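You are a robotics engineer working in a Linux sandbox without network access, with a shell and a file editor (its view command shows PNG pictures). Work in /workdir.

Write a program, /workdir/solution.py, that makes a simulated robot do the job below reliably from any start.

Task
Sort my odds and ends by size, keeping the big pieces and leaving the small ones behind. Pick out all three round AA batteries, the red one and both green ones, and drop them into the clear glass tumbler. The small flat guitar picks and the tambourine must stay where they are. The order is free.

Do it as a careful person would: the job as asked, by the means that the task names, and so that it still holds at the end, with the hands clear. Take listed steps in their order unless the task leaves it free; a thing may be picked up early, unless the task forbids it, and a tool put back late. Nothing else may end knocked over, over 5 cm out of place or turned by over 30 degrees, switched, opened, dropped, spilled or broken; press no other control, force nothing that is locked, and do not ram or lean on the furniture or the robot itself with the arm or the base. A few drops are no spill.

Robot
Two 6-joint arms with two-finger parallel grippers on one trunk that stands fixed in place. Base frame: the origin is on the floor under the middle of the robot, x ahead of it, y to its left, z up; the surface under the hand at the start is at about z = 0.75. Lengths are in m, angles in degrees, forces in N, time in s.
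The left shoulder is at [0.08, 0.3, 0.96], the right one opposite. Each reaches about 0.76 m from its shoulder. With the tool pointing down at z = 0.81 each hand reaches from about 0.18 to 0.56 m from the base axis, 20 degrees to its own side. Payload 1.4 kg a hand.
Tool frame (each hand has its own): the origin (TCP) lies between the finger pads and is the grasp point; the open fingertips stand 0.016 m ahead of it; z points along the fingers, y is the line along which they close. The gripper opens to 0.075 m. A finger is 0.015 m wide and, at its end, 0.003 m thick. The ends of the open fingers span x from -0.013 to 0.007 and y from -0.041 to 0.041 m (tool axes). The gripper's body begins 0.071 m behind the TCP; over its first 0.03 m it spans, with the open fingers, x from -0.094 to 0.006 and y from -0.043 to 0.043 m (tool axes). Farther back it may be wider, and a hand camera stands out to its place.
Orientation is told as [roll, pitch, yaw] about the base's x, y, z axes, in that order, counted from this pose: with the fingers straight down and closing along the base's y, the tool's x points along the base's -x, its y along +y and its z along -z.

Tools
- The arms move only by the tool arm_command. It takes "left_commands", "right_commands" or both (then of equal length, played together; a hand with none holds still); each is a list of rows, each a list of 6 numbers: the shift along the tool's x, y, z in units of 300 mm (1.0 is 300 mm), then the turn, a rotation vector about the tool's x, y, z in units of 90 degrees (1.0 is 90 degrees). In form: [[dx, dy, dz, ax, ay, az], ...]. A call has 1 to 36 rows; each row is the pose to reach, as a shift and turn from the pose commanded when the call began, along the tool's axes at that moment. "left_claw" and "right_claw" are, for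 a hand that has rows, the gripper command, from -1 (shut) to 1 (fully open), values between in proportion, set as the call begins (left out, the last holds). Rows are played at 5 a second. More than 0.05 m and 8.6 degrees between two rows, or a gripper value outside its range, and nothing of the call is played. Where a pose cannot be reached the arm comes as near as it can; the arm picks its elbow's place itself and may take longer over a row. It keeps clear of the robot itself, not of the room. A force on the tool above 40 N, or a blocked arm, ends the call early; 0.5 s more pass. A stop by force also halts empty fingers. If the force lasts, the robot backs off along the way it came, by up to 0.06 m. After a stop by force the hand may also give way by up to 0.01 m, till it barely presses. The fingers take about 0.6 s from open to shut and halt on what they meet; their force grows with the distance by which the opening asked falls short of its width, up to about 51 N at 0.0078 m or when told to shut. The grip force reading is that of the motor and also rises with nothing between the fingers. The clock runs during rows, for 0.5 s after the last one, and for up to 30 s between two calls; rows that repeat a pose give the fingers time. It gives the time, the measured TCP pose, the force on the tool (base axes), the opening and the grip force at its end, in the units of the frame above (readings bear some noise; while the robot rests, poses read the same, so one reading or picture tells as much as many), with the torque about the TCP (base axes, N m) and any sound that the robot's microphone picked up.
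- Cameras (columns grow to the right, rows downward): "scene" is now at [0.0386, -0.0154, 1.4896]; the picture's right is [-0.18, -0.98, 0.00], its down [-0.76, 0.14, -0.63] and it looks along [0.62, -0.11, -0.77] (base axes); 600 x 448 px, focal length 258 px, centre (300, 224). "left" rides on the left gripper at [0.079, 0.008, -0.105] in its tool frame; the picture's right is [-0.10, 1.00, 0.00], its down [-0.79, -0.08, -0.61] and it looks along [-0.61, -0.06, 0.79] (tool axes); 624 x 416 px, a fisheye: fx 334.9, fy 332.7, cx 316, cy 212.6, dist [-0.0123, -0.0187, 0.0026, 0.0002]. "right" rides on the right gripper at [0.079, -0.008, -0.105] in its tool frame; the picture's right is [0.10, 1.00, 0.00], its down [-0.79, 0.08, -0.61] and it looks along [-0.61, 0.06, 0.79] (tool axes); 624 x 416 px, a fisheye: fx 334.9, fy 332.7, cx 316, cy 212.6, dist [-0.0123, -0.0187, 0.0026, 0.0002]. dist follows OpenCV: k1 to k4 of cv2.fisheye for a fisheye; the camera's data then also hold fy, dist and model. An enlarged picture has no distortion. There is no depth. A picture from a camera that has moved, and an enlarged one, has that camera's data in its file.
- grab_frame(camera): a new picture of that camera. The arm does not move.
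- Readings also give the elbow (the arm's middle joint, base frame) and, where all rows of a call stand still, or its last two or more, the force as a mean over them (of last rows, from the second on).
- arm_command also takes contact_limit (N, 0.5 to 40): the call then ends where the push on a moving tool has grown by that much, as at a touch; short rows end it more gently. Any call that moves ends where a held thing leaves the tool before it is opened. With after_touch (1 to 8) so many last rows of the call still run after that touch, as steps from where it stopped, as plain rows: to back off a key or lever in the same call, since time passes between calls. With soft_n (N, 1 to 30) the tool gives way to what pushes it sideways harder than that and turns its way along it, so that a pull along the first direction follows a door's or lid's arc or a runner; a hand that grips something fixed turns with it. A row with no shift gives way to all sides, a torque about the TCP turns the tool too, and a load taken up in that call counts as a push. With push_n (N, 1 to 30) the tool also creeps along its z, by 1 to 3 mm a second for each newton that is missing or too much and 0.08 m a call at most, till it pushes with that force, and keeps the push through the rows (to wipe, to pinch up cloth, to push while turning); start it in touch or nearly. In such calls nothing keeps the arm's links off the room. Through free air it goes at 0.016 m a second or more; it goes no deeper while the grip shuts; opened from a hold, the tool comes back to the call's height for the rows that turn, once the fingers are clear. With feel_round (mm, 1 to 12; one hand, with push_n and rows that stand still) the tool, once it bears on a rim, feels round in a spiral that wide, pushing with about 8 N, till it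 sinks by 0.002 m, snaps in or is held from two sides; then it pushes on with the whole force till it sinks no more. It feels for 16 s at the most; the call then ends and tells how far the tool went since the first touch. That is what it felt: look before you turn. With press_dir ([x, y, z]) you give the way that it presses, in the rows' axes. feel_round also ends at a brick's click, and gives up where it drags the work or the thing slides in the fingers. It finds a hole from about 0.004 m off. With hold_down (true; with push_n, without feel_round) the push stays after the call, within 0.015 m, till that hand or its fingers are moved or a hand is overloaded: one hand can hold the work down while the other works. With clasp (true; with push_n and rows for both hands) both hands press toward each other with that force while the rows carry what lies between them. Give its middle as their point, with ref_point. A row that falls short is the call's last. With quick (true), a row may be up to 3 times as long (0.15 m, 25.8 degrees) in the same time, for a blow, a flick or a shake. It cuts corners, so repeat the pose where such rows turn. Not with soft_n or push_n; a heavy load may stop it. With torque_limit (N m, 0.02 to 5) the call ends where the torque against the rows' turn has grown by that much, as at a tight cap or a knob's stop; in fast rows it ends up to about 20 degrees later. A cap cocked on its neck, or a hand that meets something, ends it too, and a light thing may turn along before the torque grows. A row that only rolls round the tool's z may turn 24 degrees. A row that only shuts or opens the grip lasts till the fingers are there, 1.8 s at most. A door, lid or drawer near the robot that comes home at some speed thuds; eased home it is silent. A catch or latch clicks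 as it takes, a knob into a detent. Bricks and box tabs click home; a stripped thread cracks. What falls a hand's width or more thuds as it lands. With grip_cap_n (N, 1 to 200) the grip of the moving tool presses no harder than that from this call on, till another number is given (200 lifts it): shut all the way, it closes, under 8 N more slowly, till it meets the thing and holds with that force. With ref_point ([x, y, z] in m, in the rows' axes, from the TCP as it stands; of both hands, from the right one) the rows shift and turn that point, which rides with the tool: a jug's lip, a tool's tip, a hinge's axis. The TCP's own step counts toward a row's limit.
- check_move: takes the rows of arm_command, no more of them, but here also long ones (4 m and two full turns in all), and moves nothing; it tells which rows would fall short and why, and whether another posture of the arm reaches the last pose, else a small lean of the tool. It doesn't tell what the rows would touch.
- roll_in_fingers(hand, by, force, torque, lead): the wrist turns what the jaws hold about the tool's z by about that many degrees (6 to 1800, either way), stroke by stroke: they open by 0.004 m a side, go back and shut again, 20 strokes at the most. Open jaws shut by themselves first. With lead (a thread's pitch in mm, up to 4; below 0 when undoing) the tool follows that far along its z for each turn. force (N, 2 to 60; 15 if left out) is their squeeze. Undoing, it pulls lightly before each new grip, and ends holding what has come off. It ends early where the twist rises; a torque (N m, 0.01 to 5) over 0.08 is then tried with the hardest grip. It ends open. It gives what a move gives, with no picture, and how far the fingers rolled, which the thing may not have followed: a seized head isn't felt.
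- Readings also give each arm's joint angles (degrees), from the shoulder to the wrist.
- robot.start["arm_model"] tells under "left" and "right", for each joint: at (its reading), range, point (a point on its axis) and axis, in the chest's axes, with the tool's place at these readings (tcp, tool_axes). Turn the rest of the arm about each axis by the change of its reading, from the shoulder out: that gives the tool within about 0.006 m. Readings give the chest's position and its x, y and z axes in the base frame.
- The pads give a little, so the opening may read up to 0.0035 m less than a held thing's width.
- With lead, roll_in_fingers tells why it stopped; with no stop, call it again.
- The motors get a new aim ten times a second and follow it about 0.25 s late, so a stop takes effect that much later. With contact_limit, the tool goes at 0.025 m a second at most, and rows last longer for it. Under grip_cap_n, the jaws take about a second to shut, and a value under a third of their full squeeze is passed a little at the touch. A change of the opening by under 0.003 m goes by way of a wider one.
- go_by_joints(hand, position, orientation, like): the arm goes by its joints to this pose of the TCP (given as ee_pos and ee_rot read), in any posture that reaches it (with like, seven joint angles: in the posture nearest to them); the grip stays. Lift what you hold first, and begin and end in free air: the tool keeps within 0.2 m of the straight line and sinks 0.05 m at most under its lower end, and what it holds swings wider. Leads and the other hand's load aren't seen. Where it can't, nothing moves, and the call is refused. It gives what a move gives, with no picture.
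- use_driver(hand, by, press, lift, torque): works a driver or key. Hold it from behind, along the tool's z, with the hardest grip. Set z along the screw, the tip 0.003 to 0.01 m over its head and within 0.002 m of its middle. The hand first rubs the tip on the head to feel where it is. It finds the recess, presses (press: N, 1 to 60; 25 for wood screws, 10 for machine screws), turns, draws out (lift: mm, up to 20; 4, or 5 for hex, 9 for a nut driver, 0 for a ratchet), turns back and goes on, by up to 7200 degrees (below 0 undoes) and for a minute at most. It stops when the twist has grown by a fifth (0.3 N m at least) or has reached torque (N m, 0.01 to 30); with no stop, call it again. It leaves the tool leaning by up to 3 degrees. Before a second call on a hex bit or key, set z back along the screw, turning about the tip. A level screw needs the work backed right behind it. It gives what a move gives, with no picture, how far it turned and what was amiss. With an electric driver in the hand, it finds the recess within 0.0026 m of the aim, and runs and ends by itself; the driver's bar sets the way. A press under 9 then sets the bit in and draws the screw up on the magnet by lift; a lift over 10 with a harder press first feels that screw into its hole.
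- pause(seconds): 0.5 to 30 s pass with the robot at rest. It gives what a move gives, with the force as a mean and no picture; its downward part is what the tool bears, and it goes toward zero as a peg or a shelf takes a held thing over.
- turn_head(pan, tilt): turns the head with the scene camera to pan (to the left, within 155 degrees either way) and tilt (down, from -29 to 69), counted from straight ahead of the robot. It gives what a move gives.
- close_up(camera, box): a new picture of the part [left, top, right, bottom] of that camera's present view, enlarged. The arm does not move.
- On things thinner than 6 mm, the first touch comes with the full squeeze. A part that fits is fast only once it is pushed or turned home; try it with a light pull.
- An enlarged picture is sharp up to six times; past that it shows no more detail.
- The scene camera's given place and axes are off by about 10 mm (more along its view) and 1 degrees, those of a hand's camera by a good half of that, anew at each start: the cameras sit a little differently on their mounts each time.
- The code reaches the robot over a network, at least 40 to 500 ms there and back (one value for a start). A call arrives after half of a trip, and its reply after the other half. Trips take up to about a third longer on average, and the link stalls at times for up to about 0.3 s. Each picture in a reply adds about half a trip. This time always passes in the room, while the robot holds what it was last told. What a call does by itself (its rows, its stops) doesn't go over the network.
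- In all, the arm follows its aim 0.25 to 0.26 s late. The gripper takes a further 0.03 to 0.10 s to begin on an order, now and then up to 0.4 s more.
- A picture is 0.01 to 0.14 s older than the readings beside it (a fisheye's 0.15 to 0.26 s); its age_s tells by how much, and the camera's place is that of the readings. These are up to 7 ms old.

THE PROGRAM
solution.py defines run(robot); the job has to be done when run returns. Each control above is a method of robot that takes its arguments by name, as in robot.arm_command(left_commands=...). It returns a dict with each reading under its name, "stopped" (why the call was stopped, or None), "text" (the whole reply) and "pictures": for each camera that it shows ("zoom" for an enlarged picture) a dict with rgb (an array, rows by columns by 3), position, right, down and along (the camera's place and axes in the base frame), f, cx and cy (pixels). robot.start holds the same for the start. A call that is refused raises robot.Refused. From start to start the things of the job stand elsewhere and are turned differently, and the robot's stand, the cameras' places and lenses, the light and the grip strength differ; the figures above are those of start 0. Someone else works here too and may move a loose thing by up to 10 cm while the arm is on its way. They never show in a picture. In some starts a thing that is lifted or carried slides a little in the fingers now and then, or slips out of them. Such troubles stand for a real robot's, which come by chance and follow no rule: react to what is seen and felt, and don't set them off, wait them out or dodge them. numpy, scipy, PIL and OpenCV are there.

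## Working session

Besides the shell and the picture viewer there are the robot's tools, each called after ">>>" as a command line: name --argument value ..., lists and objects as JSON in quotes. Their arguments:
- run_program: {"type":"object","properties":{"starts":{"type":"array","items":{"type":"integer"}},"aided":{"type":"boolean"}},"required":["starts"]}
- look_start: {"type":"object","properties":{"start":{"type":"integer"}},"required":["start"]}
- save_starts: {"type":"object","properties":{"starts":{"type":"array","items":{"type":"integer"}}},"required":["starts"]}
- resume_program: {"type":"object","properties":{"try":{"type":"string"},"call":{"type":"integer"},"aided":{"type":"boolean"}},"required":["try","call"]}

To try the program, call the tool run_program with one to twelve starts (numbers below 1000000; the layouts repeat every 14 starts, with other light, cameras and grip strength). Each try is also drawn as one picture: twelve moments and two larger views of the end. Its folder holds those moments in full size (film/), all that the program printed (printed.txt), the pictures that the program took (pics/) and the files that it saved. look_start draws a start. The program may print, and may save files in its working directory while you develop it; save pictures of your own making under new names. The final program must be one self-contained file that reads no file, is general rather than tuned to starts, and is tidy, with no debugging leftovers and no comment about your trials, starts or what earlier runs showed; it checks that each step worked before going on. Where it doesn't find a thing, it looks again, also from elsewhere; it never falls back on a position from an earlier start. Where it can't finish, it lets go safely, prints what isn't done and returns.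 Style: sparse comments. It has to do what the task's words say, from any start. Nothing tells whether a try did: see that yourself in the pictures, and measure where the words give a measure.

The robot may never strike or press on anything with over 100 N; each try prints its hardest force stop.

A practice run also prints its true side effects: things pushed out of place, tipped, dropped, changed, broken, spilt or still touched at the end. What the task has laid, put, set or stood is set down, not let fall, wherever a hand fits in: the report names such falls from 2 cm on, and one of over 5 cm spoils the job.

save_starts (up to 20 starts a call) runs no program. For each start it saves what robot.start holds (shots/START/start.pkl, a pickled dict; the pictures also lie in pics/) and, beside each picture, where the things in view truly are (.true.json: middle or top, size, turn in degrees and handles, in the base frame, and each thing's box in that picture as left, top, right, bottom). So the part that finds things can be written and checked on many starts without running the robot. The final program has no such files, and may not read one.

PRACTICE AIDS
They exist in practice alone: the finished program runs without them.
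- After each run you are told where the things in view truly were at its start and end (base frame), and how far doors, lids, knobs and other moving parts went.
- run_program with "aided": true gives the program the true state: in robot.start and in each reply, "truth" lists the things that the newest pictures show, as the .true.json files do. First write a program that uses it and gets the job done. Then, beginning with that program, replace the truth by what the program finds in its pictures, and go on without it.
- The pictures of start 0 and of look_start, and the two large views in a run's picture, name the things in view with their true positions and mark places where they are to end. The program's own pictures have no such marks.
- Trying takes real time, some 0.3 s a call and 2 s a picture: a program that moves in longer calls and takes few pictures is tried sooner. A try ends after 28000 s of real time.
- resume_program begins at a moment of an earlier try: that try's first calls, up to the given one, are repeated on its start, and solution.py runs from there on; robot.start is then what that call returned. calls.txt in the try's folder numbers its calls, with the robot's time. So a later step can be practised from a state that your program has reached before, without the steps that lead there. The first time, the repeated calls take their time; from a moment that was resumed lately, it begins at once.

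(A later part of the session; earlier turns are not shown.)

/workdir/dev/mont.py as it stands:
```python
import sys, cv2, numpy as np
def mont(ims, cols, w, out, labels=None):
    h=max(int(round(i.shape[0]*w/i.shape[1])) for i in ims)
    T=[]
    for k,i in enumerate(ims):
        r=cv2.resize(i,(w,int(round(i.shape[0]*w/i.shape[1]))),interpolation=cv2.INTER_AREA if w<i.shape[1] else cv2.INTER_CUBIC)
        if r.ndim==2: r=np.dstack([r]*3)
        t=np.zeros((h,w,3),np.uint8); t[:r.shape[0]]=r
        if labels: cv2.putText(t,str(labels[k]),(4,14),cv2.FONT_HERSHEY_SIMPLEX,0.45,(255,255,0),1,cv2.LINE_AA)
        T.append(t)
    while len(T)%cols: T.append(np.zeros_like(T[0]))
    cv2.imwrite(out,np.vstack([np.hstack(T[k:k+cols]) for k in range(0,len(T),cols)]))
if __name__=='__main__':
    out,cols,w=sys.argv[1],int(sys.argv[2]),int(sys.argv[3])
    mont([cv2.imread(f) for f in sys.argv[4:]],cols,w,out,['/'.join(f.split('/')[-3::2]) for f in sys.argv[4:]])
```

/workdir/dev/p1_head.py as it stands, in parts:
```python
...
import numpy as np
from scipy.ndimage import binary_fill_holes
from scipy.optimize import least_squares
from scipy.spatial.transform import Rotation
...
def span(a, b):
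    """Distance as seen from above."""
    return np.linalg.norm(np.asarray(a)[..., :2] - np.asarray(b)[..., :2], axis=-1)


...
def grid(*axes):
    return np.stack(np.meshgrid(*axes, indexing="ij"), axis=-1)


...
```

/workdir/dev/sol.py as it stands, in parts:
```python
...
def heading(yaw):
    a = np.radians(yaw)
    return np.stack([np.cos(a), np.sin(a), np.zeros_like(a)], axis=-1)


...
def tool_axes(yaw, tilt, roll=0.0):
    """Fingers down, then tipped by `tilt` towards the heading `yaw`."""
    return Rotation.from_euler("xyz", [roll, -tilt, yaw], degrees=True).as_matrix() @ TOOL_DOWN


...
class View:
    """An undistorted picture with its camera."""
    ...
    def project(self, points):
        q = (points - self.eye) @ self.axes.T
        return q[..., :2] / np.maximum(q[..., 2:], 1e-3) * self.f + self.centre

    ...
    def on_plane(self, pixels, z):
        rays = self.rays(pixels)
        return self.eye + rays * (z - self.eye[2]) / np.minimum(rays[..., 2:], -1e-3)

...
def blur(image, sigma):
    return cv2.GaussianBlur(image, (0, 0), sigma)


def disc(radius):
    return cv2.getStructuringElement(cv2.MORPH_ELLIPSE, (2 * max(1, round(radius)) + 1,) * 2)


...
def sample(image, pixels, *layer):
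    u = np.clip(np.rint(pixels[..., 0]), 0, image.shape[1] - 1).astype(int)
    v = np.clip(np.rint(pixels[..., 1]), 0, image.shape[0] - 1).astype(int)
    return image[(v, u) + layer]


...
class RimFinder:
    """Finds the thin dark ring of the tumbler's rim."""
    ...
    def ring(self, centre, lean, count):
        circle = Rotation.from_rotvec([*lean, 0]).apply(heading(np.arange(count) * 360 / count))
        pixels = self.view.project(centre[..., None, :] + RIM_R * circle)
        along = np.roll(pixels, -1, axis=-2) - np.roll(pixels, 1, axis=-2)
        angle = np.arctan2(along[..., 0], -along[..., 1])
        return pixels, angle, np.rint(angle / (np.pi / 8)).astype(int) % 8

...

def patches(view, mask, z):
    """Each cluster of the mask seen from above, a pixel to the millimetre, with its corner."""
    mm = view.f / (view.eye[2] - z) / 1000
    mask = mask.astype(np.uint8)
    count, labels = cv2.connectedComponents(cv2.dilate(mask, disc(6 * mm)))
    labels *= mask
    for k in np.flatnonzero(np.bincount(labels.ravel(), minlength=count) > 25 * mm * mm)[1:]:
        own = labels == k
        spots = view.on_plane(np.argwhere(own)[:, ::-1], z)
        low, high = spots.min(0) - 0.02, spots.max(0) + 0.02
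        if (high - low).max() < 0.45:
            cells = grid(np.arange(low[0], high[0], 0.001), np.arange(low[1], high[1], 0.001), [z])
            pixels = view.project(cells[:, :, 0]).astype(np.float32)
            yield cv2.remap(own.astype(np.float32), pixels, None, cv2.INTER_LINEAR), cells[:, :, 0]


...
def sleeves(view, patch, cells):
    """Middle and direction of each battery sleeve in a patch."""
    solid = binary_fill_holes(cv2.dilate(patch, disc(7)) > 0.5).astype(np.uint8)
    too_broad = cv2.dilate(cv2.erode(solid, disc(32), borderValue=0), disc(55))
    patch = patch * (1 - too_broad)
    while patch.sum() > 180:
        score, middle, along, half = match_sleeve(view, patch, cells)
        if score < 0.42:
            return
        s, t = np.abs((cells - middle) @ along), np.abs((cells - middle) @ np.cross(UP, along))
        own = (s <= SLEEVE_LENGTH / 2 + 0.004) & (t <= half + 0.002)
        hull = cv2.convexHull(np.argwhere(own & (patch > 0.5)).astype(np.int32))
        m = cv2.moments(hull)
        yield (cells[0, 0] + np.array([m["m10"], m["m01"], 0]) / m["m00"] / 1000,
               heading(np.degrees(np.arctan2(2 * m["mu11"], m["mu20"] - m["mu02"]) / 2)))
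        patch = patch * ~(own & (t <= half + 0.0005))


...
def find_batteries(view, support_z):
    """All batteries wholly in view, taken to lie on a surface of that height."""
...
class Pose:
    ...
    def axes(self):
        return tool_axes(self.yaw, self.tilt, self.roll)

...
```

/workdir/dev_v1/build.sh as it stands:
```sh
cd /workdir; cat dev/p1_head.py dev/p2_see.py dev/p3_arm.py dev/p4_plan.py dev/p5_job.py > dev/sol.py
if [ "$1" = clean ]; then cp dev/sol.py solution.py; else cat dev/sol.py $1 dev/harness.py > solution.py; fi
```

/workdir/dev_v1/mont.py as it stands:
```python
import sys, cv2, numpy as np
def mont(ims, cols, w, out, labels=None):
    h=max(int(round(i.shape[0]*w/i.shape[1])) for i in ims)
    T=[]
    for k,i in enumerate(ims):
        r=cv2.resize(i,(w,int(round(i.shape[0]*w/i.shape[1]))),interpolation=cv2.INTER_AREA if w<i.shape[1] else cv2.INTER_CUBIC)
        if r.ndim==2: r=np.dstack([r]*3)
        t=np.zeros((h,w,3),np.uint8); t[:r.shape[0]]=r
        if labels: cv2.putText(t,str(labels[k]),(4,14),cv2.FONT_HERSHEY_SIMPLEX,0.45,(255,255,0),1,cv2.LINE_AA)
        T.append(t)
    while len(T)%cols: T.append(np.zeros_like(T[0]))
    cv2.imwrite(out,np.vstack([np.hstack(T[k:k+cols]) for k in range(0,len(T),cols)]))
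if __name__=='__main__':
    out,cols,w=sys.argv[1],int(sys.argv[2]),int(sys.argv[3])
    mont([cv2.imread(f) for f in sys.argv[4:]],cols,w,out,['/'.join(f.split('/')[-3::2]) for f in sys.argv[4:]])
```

>>> run_program --starts '[4,5,6,7,8,9]' --aided true

```text
start 4: the program ran to its end; ended at 142 s after 110 calls; force stops 0; side effects: none; picture: runs/005_start4/film.png
truly, at the start (base frame, m): aa battery middle [0.465, -0.06, 0.805], turned -90.0 degrees; tumbler middle [0.383, 0.181, 0.796], turned -56.0 degrees; aa battery middle [0.375, -0.06, 0.805], turned -90.0 degrees; aa battery middle [0.39, -0.145, 0.805], turned -90.0 degrees; guitar pick middle [0.474, -0.139, 0.799], turned -90.0 degrees; guitar pick middle [0.419, -0.099, 0.799], turned -90.0 degrees; tambourine middle [0.425, -0.1, 0.774], turned -90.0 degrees
truly, at the end (base frame, m): aa battery middle [0.38, 0.196, 0.785], turned -171.0 degrees; tumbler middle [0.383, 0.181, 0.796], turned -56.0 degrees; aa battery middle [0.368, 0.177, 0.777], turned -75.0 degrees; aa battery middle [0.389, 0.184, 0.769], turned -120.0 degrees; guitar pick middle [0.473, -0.139, 0.799], turned -90.0 degrees; guitar pick middle [0.418, -0.099, 0.799], turned -90.0 degrees; microfibre cloth middle [0.561, -0.466, 0.753], its own corners [[0.395, -0.296, 0.753], [0.393, -0.62, 0.754], [0.716, -0.628, 0.753], [0.718, -0.305, 0.755]], 100% lying open; tambourine middle [0.425, -0.1, 0.774], turned -90.0 degrees
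truly, parts that move: tape stop key slides from 0 (shut) to 4 (open) mm: -0 at the start, -0 to -0 on the way, -0 at the end; tape play key slides from 0 (shut) to 4 (open) mm: -0 at the start, -0 to -0 on the way, -0 at the end; tape rewind key slides from 0 (shut) to 4 (open) mm: -0 at the start, -0 to -0 on the way, -0 at the end; cassette lid turns from 0 (shut) to 105 (open) degrees: -0 at the start, -0 to -0 on the way, -0 at the end
All three batteries are in the tumbler.
events []

start 5: the program ran to its end; ended at 118 s after 84 calls; force stops 0; side effects: none; picture: runs/005_start5/film.png
truly, at the start (base frame, m): aa battery middle [0.465, -0.11, 0.805], turned -90.0 degrees; tumbler middle [0.437, 0.104, 0.796], turned 47.0 degrees; aa battery middle [0.375, -0.11, 0.805], turned -90.0 degrees; aa battery middle [0.39, -0.195, 0.805], turned -90.0 degrees; guitar pick middle [0.474, -0.189, 0.799], turned -90.0 degrees; guitar pick middle [0.419, -0.149, 0.799], turned -90.0 degrees; tambourine middle [0.425, -0.151, 0.774], turned -90.0 degrees; headphone lead middle [0.665, 0.316, 0.76]
truly, at the end (base frame, m): aa battery middle [0.449, 0.11, 0.769], turned -64.0 degrees; tumbler middle [0.437, 0.104, 0.796], turned 47.0 degrees; aa battery middle [0.42, 0.108, 0.781], turned -105.0 degrees; aa battery middle [0.431, 0.091, 0.773], turned 154.0 degrees; guitar pick middle [0.474, -0.189, 0.799], turned -90.0 degrees; guitar pick middle [0.419, -0.149, 0.799], turned -90.0 degrees; tambourine middle [0.425, -0.151, 0.774], turned -90.0 degrees; microfibre cloth middle [0.56, -0.516, 0.753], its own corners [[0.395, -0.347, 0.753], [0.393, -0.67, 0.754], [0.716, -0.678, 0.753], [0.718, -0.355, 0.755]], 100% lying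 open
truly, parts that move: tape stop key slides from 0 (shut) to 4 (open) mm: -0 at the start, -0 to -0 on the way, -0 at the end; tape play key slides from 0 (shut) to 4 (open) mm: -0 at the start, -0 to -0 on the way, -0 at the end; tape rewind key slides from 0 (shut) to 4 (open) mm: -0 at the start, -0 to -0 on the way, -0 at the end; cassette lid turns from 0 (shut) to 105 (open) degrees: -0 at the start, -0 to -0 on the way, -0 at the end
All three batteries are in the tumbler.
events []

start 6: the program ran to its end; ended at 110 s after 88 calls; force stops 0; side effects: none; picture: runs/005_start6/film.png
truly, at the start (base frame, m): aa battery middle [0.465, -0.01, 0.805], turned -90.0 degrees; tumbler middle [0.414, 0.184, 0.796], turned -150.0 degrees; aa battery middle [0.375, -0.01, 0.805], turned -90.0 degrees; aa battery middle [0.39, -0.095, 0.805], turned -90.0 degrees; guitar pick middle [0.474, -0.089, 0.799], turned -90.0 degrees; guitar pick middle [0.419, -0.049, 0.799], turned -90.0 degrees; microfibre cloth middle [0.561, -0.416, 0.753], its own corners [[0.395, -0.246, 0.753], [0.393, -0.57, 0.754], [0.716, -0.578, 0.753], [0.718, -0.255, 0.755]], 100% lying open; tambourine middle [0.425, -0.05, 0.774], turned -90.0 degrees; song book middle [0.665, -0.135, 0.757], turned -95.0 degrees
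truly, at the end (base frame, m): aa battery middle [0.416, 0.185, 0.769], turned -163.0 degrees; tumbler middle [0.414, 0.184, 0.796], turned -150.0 degrees; aa battery middle [0.41, 0.198, 0.769], turned -163.0 degrees; aa battery middle [0.418, 0.171, 0.769], turned -163.0 degrees; guitar pick middle [0.475, -0.089, 0.799], turned -90.0 degrees; guitar pick middle [0.42, -0.049, 0.799], turned -90.0 degrees; microfibre cloth middle [0.561, -0.416, 0.753], its own corners [[0.395, -0.246, 0.753], [0.393, -0.57, 0.754], [0.716, -0.578, 0.753], [0.718, -0.255, 0.755]], 100% lying open
truly, parts that move: tape stop key slides from 0 (shut) to 4 (open) mm: -0 at the start, -0 to -0 on the way, -0 at the end; tape play key slides from 0 (shut) to 4 (open) mm: -0 at the start, -0 to -0 on the way, -0 at the end; tape rewind key slides from 0 (shut) to 4 (open) mm: -0 at the start, -0 to -0 on the way, -0 at the end; cassette lid turns from 0 (shut) to 105 (open) degrees: -0 at the start, -0 to -0 on the way, -0 at the end
All three batteries are in the tumbler.
events []

start 7: the program ran to its end; ended at 114 s after 84 calls; force stops 0; side effects: none; picture: runs/005_start7/film.png
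truly, at the start (base frame, m): aa battery middle [0.415, -0.01, 0.805], turned -90.0 degrees; tumbler middle [0.34, 0.253, 0.796], turned 101.0 degrees; aa battery middle [0.325, -0.01, 0.805], turned -90.0 degrees; aa battery middle [0.34, -0.095, 0.805], turned -90.0 degrees; guitar pick middle [0.424, -0.089, 0.799], turned -90.0 degrees; guitar pick middle [0.369, -0.049, 0.799], turned -90.0 degrees; microfibre cloth middle [0.511, -0.416, 0.753], its own corners [[0.345, -0.246, 0.753], [0.343, -0.57, 0.754], [0.666, -0.578, 0.753], [0.668, -0.255, 0.755]], 100% lying open; tambourine middle [0.375, -0.05, 0.774], turned -90.0 degrees; song book middle [0.615, -0.135, 0.757], turned -95.0 degrees; right speaker power switch middle [0.803, -0.258, 1.024], slid to 0.006 (shut 0.0, open 0.006); cassette middle [0.778, -0.145, 0.755], turned -86.0 degrees; right speaker volume knob middle [0.806, -0.255, 1.068], turned to 135.0 degrees (shut 0.0, open 270.0)
truly, at the end (base frame, m): aa battery middle [0.341, 0.252, 0.774], turned -99.0 degrees; tumbler middle [0.34, 0.253, 0.796], turned 101.0 degrees; aa battery middle [0.354, 0.253, 0.769], turned -92.0 degrees; aa battery middle [0.328, 0.257, 0.769], turned -107.0 degrees; guitar pick middle [0.424, -0.089, 0.799], turned -90.0 degrees; guitar pick middle [0.369, -0.049, 0.799], turned -90.0 degrees; microfibre cloth middle [0.511, -0.416, 0.753], its own corners [[0.345, -0.246, 0.753], [0.343, -0.57, 0.754], [0.666, -0.578, 0.753], [0.668, -0.255, 0.755]], 100% lying open; headphone lead middle [0.615, 0.417, 0.76]
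truly, parts that move: right speaker power switch slides from 0 (shut) to 6 (open) mm: 6 at the start, 6 to 6 on the way, 6 at the end; right speaker volume knob turns from 0 (shut) to 270 (open) degrees: 135 at the start, 135 to 135 on the way, 135 at the end; tape stop key slides from 0 (shut) to 4 (open) mm: -0 at the start, -0 to -0 on the way, -0 at the end; tape play key slides from 0 (shut) to 4 (open) mm: -0 at the start, -0 to -0 on the way, -0 at the end; tape rewind key slides from 0 (shut) to 4 (open) mm: -0 at the start, -0 to -0 on the way, -0 at the end; cassette lid turns from 0 (shut) to 105 (open) degrees: -0 at the start, -0 to -0 on the way, -0 at the end
All three batteries are in the tumbler.
events []

start 8: the program ran to its end; ended at 147 s after 121 calls; force stops 0; side effects: none; picture: runs/005_start8/film.png
truly, at the start (base frame, m): aa battery middle [0.465, -0.01, 0.805], turned -90.0 degrees; tumbler middle [0.324, 0.199, 0.796], turned -40.0 degrees; aa battery middle [0.375, -0.01, 0.805], turned -90.0 degrees; aa battery middle [0.39, -0.095, 0.805], turned -90.0 degrees; guitar pick middle [0.474, -0.089, 0.799], turned -90.0 degrees; guitar pick middle [0.419, -0.049, 0.799], turned -90.0 degrees; microfibre cloth middle [0.561, -0.416, 0.753], its own corners [[0.395, -0.246, 0.753], [0.393, -0.57, 0.754], [0.716, -0.578, 0.753], [0.718, -0.255, 0.755]], 100% lying open; tambourine middle [0.425, -0.05, 0.774], turned -90.0 degrees; song book middle [0.665, -0.135, 0.757], turned -95.0 degrees
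truly, at the end (base frame, m): aa battery middle [0.318, 0.196, 0.778], turned -155.0 degrees; tumbler middle [0.324, 0.199, 0.796], turned -40.0 degrees; aa battery middle [0.316, 0.213, 0.777], turned -150.0 degrees; aa battery middle [0.332, 0.203, 0.769], turned -92.0 degrees; guitar pick middle [0.474, -0.089, 0.799], turned -90.0 degrees; guitar pick middle [0.419, -0.049, 0.799], turned -90.0 degrees; microfibre cloth middle [0.561, -0.416, 0.753], its own corners [[0.395, -0.246, 0.753], [0.393, -0.57, 0.754], [0.716, -0.578, 0.753], [0.718, -0.255, 0.755]], 100% lying open
truly, parts that move: tape stop key slides from 0 (shut) to 4 (open) mm: -0 at the start, -0 to -0 on the way, -0 at the end; tape play key slides from 0 (shut) to 4 (open) mm: -0 at the start, -0 to -0 on the way, -0 at the end; tape rewind key slides from 0 (shut) to 4 (open) mm: -0 at the start, -0 to -0 on the way, -0 at the end; cassette lid turns from 0 (shut) to 105 (open) degrees: -0 at the start, -0 to -0 on the way, -0 at the end
All three batteries are in the tumbler.
events []

start 9: the program ran to its end; ended at 120 s after 94 calls; force stops 0; side effects: none; picture: runs/005_start9/film.png
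truly, at the start (base frame, m): aa battery middle [0.415, -0.11, 0.805], turned -90.0 degrees; tumbler middle [0.368, 0.144, 0.796], turned -71.0 degrees; aa battery middle [0.325, -0.11, 0.805], turned -90.0 degrees; aa battery middle [0.34, -0.195, 0.805], turned -90.0 degrees; guitar pick middle [0.424, -0.189, 0.799], turned -90.0 degrees; guitar pick middle [0.369, -0.149, 0.799], turned -90.0 degrees; tambourine middle [0.375, -0.15, 0.774], turned -90.0 degrees; song book middle [0.615, -0.235, 0.757], turned -95.0 degrees; headphone lead middle [0.615, 0.316, 0.76]; microfibre cloth middle [0.51, -0.516, 0.753], its own corners [[0.345, -0.347, 0.753], [0.343, -0.67, 0.754], [0.666, -0.678, 0.753], [0.668, -0.355, 0.755]], 100% lying open
truly, at the end (base frame, m): aa battery middle [0.389, 0.131, 0.787], turned -30.0 degrees; tumbler middle [0.368, 0.144, 0.796], turned -71.0 degrees; aa battery middle [0.372, 0.138, 0.769], turned -130.0 degrees; aa battery middle [0.36, 0.155, 0.769], turned -145.0 degrees; guitar pick middle [0.424, -0.189, 0.799], turned -90.0 degrees; guitar pick middle [0.369, -0.149, 0.799], turned -90.0 degrees; microfibre cloth middle [0.51, -0.516, 0.753], its own corners [[0.345, -0.347, 0.753], [0.343, -0.67, 0.754], [0.666, -0.678, 0.753], [0.668, -0.355, 0.755]], 100% lying open; tambourine middle [0.375, -0.151, 0.774], turned -90.0 degrees
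truly, parts that move: tape stop key slides from 0 (shut) to 4 (open) mm: -0 at the start, -0 to -0 on the way, -0 at the end; tape play key slides from 0 (shut) to 4 (open) mm: -0 at the start, -0 to -0 on the way, -0 at the end; tape rewind key slides from 0 (shut) to 4 (open) mm: -0 at the start, -0 to -0 on the way, -0 at the end; cassette lid turns from 0 (shut) to 105 (open) degrees: -0 at the start, -0 to -0 on the way, -0 at the end; right speaker power switch slides from 0 (shut) to 6 (open) mm: 6 at the start, 6 to 6 on the way, 6 at the end
All three batteries are in the tumbler.
events []
```

```bash
cd /workdir; for s in 4 5 6 7 8 9; do echo == $s; tail -n +2 runs/005_start$s/trace.txt | grep "None\|False\|colours_in\|find_rim_near" | sed 's/find_rim_near -> Rim(\([0-9.]*\).*/\1/; s/(0\..s)//; s/colours_in_glass ->//; s/\.[0-9]\{6,\}//g' | tr '\n' ' ' | cut -c1-1200; echo; done; grep -A3 -B3 "r \[2[45]" runs/005_start5/trace.txt | head -24 | cut -c1-150
```

```text
== 4
 {'red': 0.0, 'green': 0.0}  spot -> [g[392.4, -143.3, 805.1]@90 Layout(tNone gNone [r[547.4, -152.1, 805.1]@72 g[392.4, -143.3, 805.1]@90 g[377.4, -59.6, 805.1]@-89] picks 2)]  spot -> [g[390.4, -140.3, 805.1]@90 Layout(tNone gNone [g[390.4, -140.3, 805.1]@90 g[375.5, -55.9, 805.1]@-89] picks 1)]  spot -> [g[391.5, -140.3, 805.1]@89 Layout(tNone gNone [g[391.5, -140.3, 805.1]@89 g[376.9, -57.8, 805.1]@-89] picks 1)]  0.99 0.91 0.91 0.92 0.70 drop_in -> False  0.99 0.89 0.90 0.74  {'red': 0.0, 'green': 268}  spot -> [g[377.5, -55.8, 805.1]@-90 Layout(tNone gNone [r[468.4, -54.8, 805.1]@88 g[377.5, -55.8, 805.1]@-90] picks 2)]  spot -> [g[375.9, -53.1, 805.1]@90 Layout(tNone gNone [r[467.5, -52.0, 805.1]@87 g[375.9, -53.1, 805.1]@90] picks 1)]  spot -> [g[375.3, -53.1, 805.1]@89 Layout(tNone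 gNone [r[466.8, -51.9, 805.1]@85 g[375.3, -53.1, 805.1]@89] picks 1)]  0.93 0.92 0.91 0.90 0.69  {'red': 0.0, 'green': 359}  spot -> [r[467.7, -56.8, 805.1]@-89 Layout(tNone gNone [r[571.3, -151.4, 805.1]@7 r[557.4, -136.2, 805.1]@80 r[574.7, -135.6, 805.1]@50 r[467.7, -56.8, 805.1]@-89] picks 2)]  spot -> [r[466.0, -54.4, 805.1]@-90 Layout(tNone gNone [r[466.0, -54.4, 805.1]@-90] picks 1)]  spo

== 5
 {'red': 0.0, 'green': 0.0}  spot -> [r[465.3, -96.7, 805.1]@86 Layout(tNone gNone [r[465.3, -96.7, 805.1]@86 g[386.7, -178.4, 805.1]@87 g[375.6, -93.3, 805.1]@89] picks 2)]  spot -> [r[460.9, -98.2, 805.1]@87 Layout(tNone gNone [r[460.9, -98.2, 805.1]@87 g[373.3, -94.9, 805.1]@-89] picks 2)]  spot -> [r[457.5, -100.7, 805.1]@87 Layout(tNone gNone [r[457.5, -100.7, 805.1]@87] picks 1)]  0.86 0.88 0.93 0.74  {'red': 239, 'green': 0.0}  spot -> [g[390.0, -185.2, 805.1]@86 Layout(tNone gNone [g[390.0, -185.2, 805.1]@86 g[380.5, -95.0, 805.1]@87] picks 1)]  spot -> [g[385.5, -186.7, 805.1]@87 Layout(tNone gNone [g[385.5, -186.7, 805.1]@87 g[375.8, -97.6, 805.1]@88] picks 1)]  spot -> [g[383.9, -187.7, 805.1]@87 Layout(tNone gNone [g[383.9, -187.7, 805.1]@87 g[373.7, -109.1, 805.1]@89] picks 1)]  0.88 0.90 0.87 0.70  {'red': 217, 'green': 262}  spot -> [g[371.2, -94.2, 805.1]@86 Layout(tNone gNone [g[371.2, -94.2, 805.1]@86] picks 3)]  spot -> [g[366.1, -96.7, 805.1]@86 Layout(tNone gNone [g[366.1, -96.7, 805.1]@86] picks 1)]  spot -> [g[365.4, -98.4, 805.1]@87 Layout(tNone gNone [g[365.4, -98.4, 805.1]@87] picks 1)]  0.84 0.88 0.87 0.73  {'red': 380, 'green': 280}  survey -> None  

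== 6
 {'red': 0.0, 'green': 0.0}  spot -> [g[390.5, -91.8, 805.1]@-88 Layout(tNone gNone [g[390.5, -91.8, 805.1]@-88 g[371.5, -6.7, 805.1]@-88] picks 2)]  spot -> [g[390.8, -91.8, 805.1]@-87 Layout(tNone gNone [g[390.8, -91.8, 805.1]@-87 g[371.9, -6.6, 805.1]@-86] picks 1)]  spot -> [g[393.0, -92.6, 805.1]@-87 Layout(tNone gNone [g[393.0, -92.6, 805.1]@-87 g[373.8, -7.9, 805.1]@-85] picks 1)]  0.92 0.92 0.87 0.69  {'red': 0.0, 'green': 59}  spot -> [g[376.5, -7.1, 805.1]@-88 Layout(tNone gNone [r[466.8, -3.3, 805.1]@-90 g[376.5, -7.1, 805.1]@-88] picks 2)]  spot -> [g[377.6, -6.5, 805.1]@-87 Layout(tNone gNone [r[468.6, -2.1, 805.1]@-90 g[377.6, -6.5, 805.1]@-87] picks 1)]  spot -> [g[377.8, -7.2, 805.1]@-87 Layout(tNone gNone [r[467.3, -0.9, 805.1]@84 g[377.8, -7.2, 805.1]@-87] picks 1)]  0.90 0.86 0.85 0.65  {'red': 0.0, 'green': 409}  spot -> [r[468.4, -5.3, 805.1]@-88 Layout(tNone gNone [r[468.4, -5.3, 805.1]@-88] picks 1)]  spot -> [r[468.8, -6.3, 805.1]@-88 Layout(tNone gNone [r[468.8, -6.3, 805.1]@-88] picks 1)]  spot -> [r[468.2, -6.8, 805.1]@-87 Layout(tNone gNone [r[468.2, -6.8, 805.1]@-87] picks 1)]  0.88 0.89 0.88 0.88 0.66  {'red': 358, 'green': 405}  survey -> None (1.9s) 

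== 7
 {'red': 0.0, 'green': 0.0}  spot -> [g[337.4, -78.2, 805.1]@-88 Layout(tNone gNone [r[503.4, -79.6, 805.1]@67 r[492.5, -114.9, 805.1]@82 r[489.5, -74.8, 805.1]@69 g[337.4, -78.2, 805.1]@-88 g[319.4, 12.2, 805.1]@-87] picks 2)]  spot -> [g[335.5, -81.0, 805.1]@-88 Layout(tNone gNone [g[335.5, -81.0, 805.1]@-88 g[317.1, 9.5, 805.1]@-87] picks 1)]  spot -> [g[336.9, -83.7, 805.1]@-89 Layout(tNone gNone [g[336.9, -83.7, 805.1]@-89 g[318.7, 7.2, 805.1]@-87] picks 1)]  0.90 0.88 0.88 0.88  {'red': 0.0, 'green': 300}  spot -> [g[320.0, 8.6, 805.1]@-88 Layout(tNone gNone [r[411.5, 11.5, 805.1]@88 g[320.0, 8.6, 805.1]@-88] picks 2)]  spot -> [g[318.7, 7.0, 805.1]@-89 Layout(tNone gNone [r[409.8, 8.9, 805.1]@88 g[318.7, 7.0, 805.1]@-89] picks 1)]  spot -> [g[319.4, 3.1, 805.1]@-89 Layout(tNone gNone [r[409.2, 5.2, 805.1]@87 g[319.4, 3.1, 805.1]@-89] picks 1)]  0.95 0.88 0.86 0.79  {'red': 0.0, 'green': 523}  spot -> [r[415.0, 8.2, 805.1]@-88 Layout(tNone gNone [r[415.0, 8.2, 805.1]@-88] picks 2)]  spot -> [r[413.7, 5.6, 805.1]@-88 Layout(tNone gNone [r[413.7, 5.6, 805.1]@-88] picks 1)]  spot -> [r[412.6, 2.2, 805.1]@-88 Layout(tNone gNone [r[412.6, 2.2, 805.1]@-88] picks 1)]  0.90 0.88 0.85

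== 8
 {'red': 0.0, 'green': 0.0}  spot -> [g[384.8, -102.4, 805.1]@89 Layout(tNone gNone [r[541.7, -118.9, 805.1]@72 r[528.2, -116.7, 805.1]@79 g[384.8, -102.4, 805.1]@89 g[372.0, -17.5, 805.1]@-90] picks 2)]  spot -> [g[387.2, -103.0, 805.1]@89 Layout(tNone gNone [r[460.0, -39.5, 805.1]@86 g[387.2, -103.0, 805.1]@89 g[374.6, -18.7, 805.1]@90] picks 1)]  spot -> [g[390.7, -102.8, 805.1]@89 Layout(tNone gNone [g[390.7, -102.8, 805.1]@89 g[378.7, -18.9, 805.1]@89] picks 1)]  0.97 0.87 0.86 0.62  {'red': 0.0, 'green': 298}  spot -> [g[372.1, -18.8, 805.1]@89 Layout(tNone gNone [r[460.5, -23.5, 805.1]@87 g[372.1, -18.8, 805.1]@89] picks 1)]  spot -> [g[375.1, -18.6, 805.1]@89 Layout(tNone gNone [r[462.1, -23.6, 805.1]@87 g[375.1, -18.6, 805.1]@89] picks 1)]  spot -> [g[378.0, -19.9, 805.1]@88 Layout(tNone gNone [r[462.7, -24.9, 805.1]@82 g[378.0, -19.9, 805.1]@88] picks 1)]  0.97 0.88 0.88 0.86 find_rim_near -> None  sight_rim -> None  drop_in -> False  0.99 0.88 0.86 find_rim_near -> None  sight_rim -> None  drop_in -> False  0.98 0.88 0.86 0.80 find_rim_near -> None  sight_rim -> None  drop_in -> False  0.99 0.88 0.86 0.87 0.69  {'red': 0.0, 'green': 570}  spot -> [r[461.0, -16.1, 805.1]@

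== 9
 {'red': 0.0, 'green': 0.0}  spot -> [r[413.1, -107.0, 805.1]@90 Layout(tNone gNone [r[413.1, -107.0, 805.1]@90 g[322.7, -105.0, 805.1]@-88] picks 2)]  spot -> [r[412.6, -107.9, 805.1]@-90 Layout(tNone gNone [r[412.6, -107.9, 805.1]@-90] picks 1)]  spot -> [r[410.7, -109.0, 805.1]@90 Layout(tNone gNone [r[410.7, -109.0, 805.1]@90] picks 1)]  0.89 0.88 0.78 0.61  {'red': 345, 'green': 0.0}  spot -> [g[337.5, -192.9, 805.1]@90 Layout(tNone gNone [r[492.0, -205.7, 805.1]@71 r[481.6, -243.6, 805.1]@75 g[337.5, -192.9, 805.1]@90 g[323.8, -105.7, 805.1]@-90] picks 2)]  spot -> [g[335.7, -193.9, 805.1]@90 Layout(tNone gNone [g[335.7, -193.9, 805.1]@90 g[322.3, -107.0, 805.1]@-89] picks 1)]  spot -> [g[335.8, -194.2, 805.1]@90 Layout(tNone gNone [g[335.8, -194.2, 805.1]@90 g[322.3, -105.0, 805.1]@-88] picks 1)]  0.98 0.88 0.87 find_rim_near -> None  sight_rim -> None  drop_in -> False  0.98 0.86 0.85 0.61  {'red': 392, 'green': 269}  spot -> [g[320.8, -105.4, 805.1]@89 Layout(tNone gNone [r[388.2, 128.4, 805.1]@74 g[320.8, -105.4, 805.1]@89] picks 2)]  spot -> [g[319.6, -106.9, 805.1]@89 Layout(tNone gNone [g[319.6, -106.9, 805.1]@89] picks 1)]  spot -> [g[320.2, -108.5, 805.1]@89 Layout(t

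 NEW aa battery[465.0, -110.0, 805.0]@-90.0 NEW tumbler[437.0, 104.0, 796.0]@47.0 NEW aa battery[375.0, -110.0, 805.0]@-90.0 NEW aa battery[390.0, -19
  1 2.2 r [245.2, -447.7, 999.7] [-0.3, 0.4, -0.1] Fz-0.9 w0.075  
  2 3.2 r [246.7, -448.8, 999.5] [-0.3, 0.4, -0.2] Fz-3.3 w0.075  
  3 4.8 l [250.0, 448.4, 1005.6] [0.8, -0.3, 0.4] Fz1.9 w0.075  
  4 5.8 l [249.5, 449.9, 1004.2] [0.7, -0.2, 0.3] Fz1.3 w0.075  
  5 turn_head 
--
  29 39.2 r [424.5, 117.8, 918.1] [-0.2, -41.0, 48.8] Fz-2.8 w0.0204  
drop_in -> True (0.5s)
deliver -> True (0.7s)
  30 43.5 r [250.0, -448.1, 999.4] [0.1, -0.5, -0.1] Fz-3.2 w0.0204  
  31 44.3 r [250.1, -448.2, 999.5] [0.1, -0.5, -0.1] Fz-2.1 w0.0204  
  32 close_up scene
  33 close_up scene
add -> Layout(t[400.0, -140.0, 798.0] g[414.7, 107.2, 842.0] [g[370.3, -183.2, 805.1]@-88 g[355.3, -99.9, 805.1]@-88] picks 2) (0.9s)
--
  54 74.7 r [425.1, 114.3, 916.9] [0.2, -40.6, 48.5] Fz-3.0 w0.0204  
drop_in -> True (0.4s)
deliver -> True (0.7s)
  55 79.0 r [248.9, -448.5, 998.4] [0.1, -0.5, 0.0] Fz-2.6 w0.0204  
  56 79.9 r [249.8, -448.6, 999.5] [0.1, -0.5, 0.0] Fz-1.4 w0.0204  
  57 close_up scene
  58 close_up scene
add -> Layout(t[400.0, -140.0, 798.0] g[414.4, 107.2, 842.0] [g[355.4, -99.9, 805.1]@-89] picks 2) (0.8s)
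```

```bash
cd /workdir; cat > dev/lg.py <<'EOF'
import pickle, sys, numpy as np, cv2, glob
sys.path.insert(0,'/workdir/dev')
from mont import mont
def load(d): return pickle.load(open(f'/workdir/runs/{d}/log.pkl','rb'))
def pic(e): return list(e[2]['pictures'].values())[0]
def bgr(e): return np.ascontiguousarray(np.asarray(pic(e)['rgb'],np.uint8)[...,::-1])
def calls(d, pat):
    """numbers of the last picture before each trace line that starts with pat"""
    out=[]; last=None
    for l in open(f'/workdir/runs/{d}/trace.txt'):
        w=l.split()
        if len(w)>1 and w[1] in('close_up','grab_frame'): last=int(w[0])
        if l.startswith(pat): out.append(last)
    return out
EOF
python - <<'EOF'
import sys; sys.path.insert(0,'dev')
from lg import *
ims=[];lab=[]
for d in ('005_start8','005_start9'):
    L=load(d)
    for n in calls(d,'find_rim_near -> None')[:2]: ims.append(bgr(L[n])); lab.append(f'{d} {n}')
ims=ims[:3];lab=lab[:3]
L=load('005_start6')
for n in calls('005_start6','colours_in')[1:]: ims.append(bgr(L[n])[:, 76:524]); lab.append(n)
mont(ims,3,400,'pics/m1.png',lab)
EOF
grep -B8 "drop_in -> False" runs/005_start4/trace.txt | cut -c1-170
```

```text
  26 34.9 r [378.7, 188.4, 877.0] [0.0, -42.3, 56.9] Fz1.5 w0.0134 HELD[385.0, 180.0, 856.0] tool[17.0, -10.0, 13.0] h[0.834, 0.879]  
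  27 close_up right HELD[385.0, 180.0, 856.0] tool[17.0, -10.0, 13.0] h[0.834, 0.879]
find_rim_near -> Rim(0.92 [379.6, 192.5, 851.5] [ 2.4 -0.4]) (0.1s)
sight_rim -> [379.4, 191.4, 851.4] (0.1s)
  28 36.8 r [378.3, 189.5, 855.3] [0.0, -42.3, 56.9] Fz2.0 w0.0134 HELD[385.0, 181.0, 835.0] tool[16.0, -10.0, 13.0] h[0.812, 0.857]  
  29 close_up right HELD[385.0, 181.0, 835.0] tool[16.0, -10.0, 13.0] h[0.812, 0.857]
find_rim_near -> Rim(0.70 [375.2, 176.8, 856.4] [ 0.6 -3.8]) (0.1s)
sight_rim -> [375.3, 176.8, 856.7] (0.1s)
drop_in -> False (0.6s)
--
  89 118.4 r [379.0, 187.7, 877.5] [0.3, -42.4, 57.0] Fz2.9 w0.0132 HELD[386.0, 180.0, 857.0] tool[16.0, -10.0, 13.0] h[0.836, 0.877]  
  90 close_up right HELD[386.0, 180.0, 857.0] tool[16.0, -10.0, 13.0] h[0.836, 0.877]
find_rim_near -> Rim(0.89 [379.6, 192.8, 851.8] [ 2.5 -0.5]) (0.1s)
sight_rim -> [379.3, 191.7, 851.6] (0.1s)
  91 120.3 r [378.3, 189.0, 853.8] [0.3, -42.5, 56.9] Fz1.0 w0.0132 HELD[385.0, 180.0, 833.0] tool[17.0, -11.0, 13.0] h[0.813, 0.854]  
  92 close_up right HELD[385.0, 180.0, 833.0] tool[17.0, -11.0, 13.0] h[0.813, 0.854]
find_rim_near -> Rim(0.61 [375.0, 175.5, 856.4] [ 0.6 -2.7]) (0.1s)
sight_rim -> [375.1, 175.5, 856.6] (0.1s)
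drop_in -> False (0.6s)
```

View /workdir/pics/m1.png

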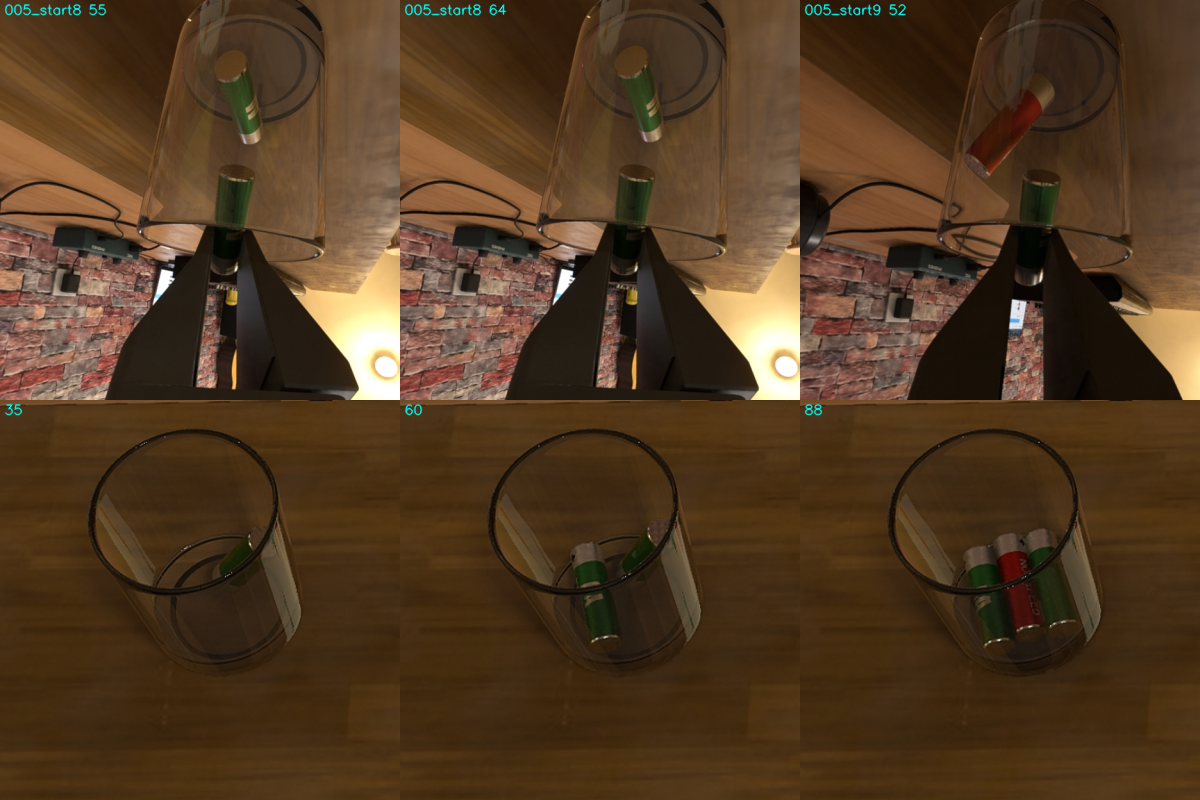

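```bash
cd /workdir; cp dev/sol.py dev/sol_old.py; python - <<'EOF'
def sub(path, old, new, count=1):
    s=open(path).read(); assert s.count(old)>=1,(path,old); open(path,'w').write(s.replace(old,new,count))
sub('dev/p2_see.py','''def patches(view, mask, z):
    """Each cluster of the mask seen from above, a pixel to the millimetre, with its corner."""
    mm = view.f / (view.eye[2] - z) / 1000
    mask = mask.astype(np.uint8)
    count, labels = cv2.connectedComponents(cv2.dilate(mask, disc(6 * mm)))
    labels *= mask
    for k in np.flatnonzero(np.bincount(labels.ravel(), minlength=count) > 25 * mm * mm)[1:]:
        own = labels == k
        spots = view.on_plane(np.argwhere(own)[:, ::-1], z)
        low, high = spots.min(0) - 0.02, spots.max(0) + 0.02
        if (high - low).max() < 0.45:
            cells = grid(np.arange(low[0], high[0], 0.001), np.arange(low[1], high[1], 0.001), [z])
            pixels = view.project(cells[:, :, 0]).astype(np.float32)
            yield cv2.remap(own.astype(np.float32), pixels, None, cv2.INTER_LINEAR), cells[:, :, 0]
''','''def clusters(view, mask, z, link_mm):
    """Each group of the mask's pixels, with the corners of its bounds at that height."""
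    mm = view.f / (view.eye[2] - z) / 1000
    count, labels = cv2.connectedComponents(cv2.dilate(mask.astype(np.uint8), disc(link_mm * mm)))
    labels *= mask
    for k in np.flatnonzero(np.bincount(labels.ravel(), minlength=count) > 25 * mm * mm)[1:]:
        own = labels == k
        spots = view.on_plane(np.argwhere(own)[:, ::-1], z)
        yield own, spots.min(0), spots.max(0)


def patches(view, mask, z):
    """The mask's small things seen from above, a pixel to the millimetre, with their places."""
    for own, low, high in list(clusters(view, mask, z, 1.2)):
        if (high - low).max() > 0.12 or own.sum() > own[1:-1, 1:-1].sum():
            mask = mask & ~own
    for own, low, high in clusters(view, mask, z, 6):
        if (high - low).max() < 0.2 and span(low, view.eye) < 2.5 * (view.eye[2] - z):
            xs, ys = (np.arange(low[i] - 0.02, high[i] + 0.02, 0.001) for i in (0, 1))
            cells = grid(xs, ys, [z])[:, :, 0]
            pixels = view.project(cells).astype(np.float32)
            yield cv2.remap(own.astype(np.float32), pixels, None, cv2.INTER_LINEAR), cells
''')
sub('dev/p2_see.py','''    solid = binary_fill_holes(cv2.dilate(patch, disc(7)) > 0.5).astype(np.uint8)
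    too_broad = cv2.dilate(cv2.erode(solid, disc(32), borderValue=0), disc(55))
    patch = patch * (1 - too_broad)
''','')
sub('dev/p1_head.py','from scipy.ndimage import binary_fill_holes\n','')
EOF
sh dev/build.sh; cat > dev/t_bat.py <<'EOF'
import sys,os,time; sys.path.insert(0,'/workdir/dev')
from lg import *
import importlib
S=importlib.import_module(sys.argv[1])
tp=fp=0; t0=time.time(); res={}
for d in sorted(os.listdir('/workdir/runs')):
    if d[:3] not in sys.argv[2:]: continue
    L=load(d)
    for n,e in enumerate(L):
        if e[0]!='close_up': continue
        v=S.View(pic(e)); T=[np.array(t['centre']) for t in e[2].get('truth') or [] if t['name']=='aa battery']
        if e[1]['camera']!='scene' and v.axes[2,2]>-0.45: continue
        for b in S.find_batteries(v,S.SKIN_Z):
            ds=[S.span(b.centre,v.on_plane(v.project(t),b.centre[2])) for t in T]
            if ds and min(ds)<0.04:
                if T[int(np.argmin(ds))][2]>0.8: tp+=1; res[(d,n,tuple(T[int(np.argmin(ds))]))]=1
            else: fp+=1; res[(d,n,'FP',b.colour,tuple(b.centre.round(2).tolist()))]=0
print(sys.argv[1],'tp',tp,'fp',fp,round(time.time()-t0))
pickle.dump(res,open(f'/tmp/{sys.argv[1]}.pkl','wb'))
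EOF
(python dev/t_bat.py sol_old 003 004 005 &  python dev/t_bat.py sol 003 004 005; wait); python -c "
import pickle
a=pickle.load(open('/tmp/sol_old.pkl','rb'));b=pickle.load(open('/tmp/sol.pkl','rb'))
print([k[:2] for k in a if a[k] and k not in b]); print([k for k in b if not b[k]])"
```

```text
sol tp 282 fp 9 33
sol_old tp 294 fp 87 48
[('003_start0', 8), ('003_start1', 24), ('003_start2', 8), ('003_start7', 22), ('003_start7', 24), ('003_start7', 35), ('004_start1', 34), ('004_start10', 40), ('004_start3', 35), ('005_start4', 53), ('005_start6', 43), ('005_start8', 43)]
[('003_start0', 35, 'FP', 'green', (0.37, 0.12, 0.81)), ('003_start1', 35, 'FP', 'green', (0.45, 0.27, 0.81)), ('003_start1', 35, 'FP', 'green', (0.45, 0.25, 0.81)), ('003_start2', 35, 'FP', 'green', (0.4, 0.06, 0.81)), ('003_start7', 4, 'FP', 'red', (0.72, -0.12, 0.81)), ('004_start10', 70, 'FP', 'red', (0.57, -0.03, 0.81)), ('004_start10', 70, 'FP', 'red', (0.53, -0.03, 0.81)), ('004_start10', 70, 'FP', 'red', (0.54, -0.04, 0.81)), ('004_start10', 70, 'FP', 'red', (0.56, -0.06, 0.81))]
```

```bash
cd /workdir; cat > dev/t_rim.py <<'EOF'
import sys,os,re; sys.path.insert(0,'/workdir/dev')
from lg import *
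import sol as S
rng=np.random.default_rng(0)
pos=[];neg=[]
for d in sorted(os.listdir('/workdir/runs')):
    if d[:3]!='005': continue
    L=load(d); last=None; rims=[]; shift=None
    for l in open(f'/workdir/runs/{d}/trace.txt'):
        w=l.split()
        if len(w)>1 and w[1]=='close_up': last=int(w[0])
        num=[float(x) for x in re.findall(r'-?\d+\.?\d*',l)]
        if l.startswith('find_camera_shift'): shift=np.array(num[:3])/1000
        if l.startswith('find_rim_near'): rims.append((last, None if 'None' in l else (np.array(num[1:4])/1000, np.radians(num[4:6]))))
        if l.startswith('drop_in'):
            n=rims[-1][0]; c,lean=rims[-3][1]; side=L[n][1]['camera']
            a=L[n-1][2][side+'_ee_rot']; v=S.View(pic(L[n]),S.tool_axes(a[2],-a[1],a[0])@shift)
            F=S.RimFinder(v,c)
            out=[];out2=[]
            for slack in (0.6,):
                votes=F.votes(slack)
                def score(c):
                    g=S.grid(*[np.linspace(-.004,.004,9)]*3).reshape(-1,3)
                    px,_,layer=F.ring(c+g,lean,48); return S.sample(votes,px,layer).mean(-1).max()
                out.append(score(c))
                out2.append([max(score(c+r*S.heading(a)) for a in np.arange(0,360,45.)) for r in (.02,.035,.06,.09)])
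            pos.append(out[0]);neg.append(out2[0])
print(np.sort(pos).round(2)); print(np.percentile(neg,[50,90,100],axis=0).round(2))
EOF
python dev/t_rim.py
```

```text
[0.48 0.5  0.54 0.56 0.64 0.64 0.65 0.66 0.67 0.67 0.67 0.68 0.68 0.69
 0.71 0.71 0.72 0.72 0.74 0.75 0.75 0.77 0.83 0.9 ]
[[0.48 0.52 0.55 0.54]
 [0.54 0.58 0.61 0.6 ]
 [0.57 0.62 0.66 0.63]]
```

```bash
cd /workdir; cat > dev/t_rim.py <<'EOF'
import sys,os,re; sys.path.insert(0,'/workdir/dev')
from lg import *
import sol as S
def cases(runs, back):
  for d in sorted(os.listdir('/workdir/runs')):
    if d[:3] not in runs: continue
    L=load(d); last=None; rims=[]; shift={}
    for l in open(f'/workdir/runs/{d}/trace.txt'):
        w=l.split()
        if len(w)>1 and w[1]=='close_up': last=int(w[0])
        num=[float(x) for x in re.findall(r'-?\d+\.?\d*',l)]
        if l.startswith('find_camera_shift'): shift[L[last][1]['camera']]=np.array(num[:3])/1000
        if l.startswith('find_rim_near'): rims.append((last, None if 'None' in l else (np.array(num[1:4])/1000, np.radians(num[4:6]))))
        if l.startswith('drop_in'):
            def view(n):
                side=L[n][1]['camera']; a=L[n-1][2][side+'_ee_rot']; return S.View(pic(L[n]),S.tool_axes(a[2],-a[1],a[0])@shift[side])
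            yield d,[view(rims[-b][0]) for b in back],rims[-3][1]
if __name__=='__main__':
  for back in (1,2):
    pos=[];neg=[]
    for d,(v,),(c,lean) in cases(['005'],[back]):
        F=S.RimFinder(v,c); votes=F.votes(0.6)
        cross=np.roll(votes,4,-1)
        busy=np.dstack([S.blur(np.ascontiguousarray(cross[...,k]),4*F.mm) for k in range(8)])
        V=[votes, votes-busy, votes*(busy<0.25), votes*(1-np.clip(busy*2.5,0,1))]
        def score(c):
            g=S.grid(*[np.linspace(-.003,.003,7)]*3).reshape(-1,3)
            px,_,layer=F.ring(c+g,lean,48); return np.array([S.sample(x,px,layer).mean(-1).max() for x in V])
        pos.append(score(c)); neg.append(np.max([score(c+r*S.heading(a)) for a in np.arange(0,360,45.) for r in (.02,.035,.06,.09)],0))
    print('pos',np.percentile(pos,[0,10,50],axis=0).round(2).T.tolist()); print('neg',np.percentile(neg,[50,90,100],axis=0).round(2).T.tolist())
EOF
python dev/t_rim.py; python - <<'EOF'
import sys; sys.path.insert(0,'/workdir/dev')
from lg import *
K=[('003_start0', 8), ('003_start1', 24), ('003_start7', 22), ('003_start7', 24), ('004_start1', 34), ('004_start10', 40), ('005_start4', 53), ('004_start10', 70)]
mont([bgr(load(d)[n]) for d,n in K],4,280,'/workdir/pics/m1.png',K)
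EOF
```

```text
pos [[0.48, 0.55, 0.68], [0.27, 0.31, 0.47], [0.34, 0.36, 0.47], [0.21, 0.24, 0.34]]
neg [[0.55, 0.6, 0.63], [0.3, 0.39, 0.44], [0.36, 0.48, 0.49], [0.25, 0.32, 0.36]]
pos [[0.79, 0.82, 0.87], [0.62, 0.65, 0.72], [0.64, 0.69, 0.78], [0.47, 0.5, 0.56]]
neg [[0.49, 0.59, 0.6], [0.3, 0.39, 0.41], [0.32, 0.43, 0.46], [0.23, 0.3, 0.33]]
```

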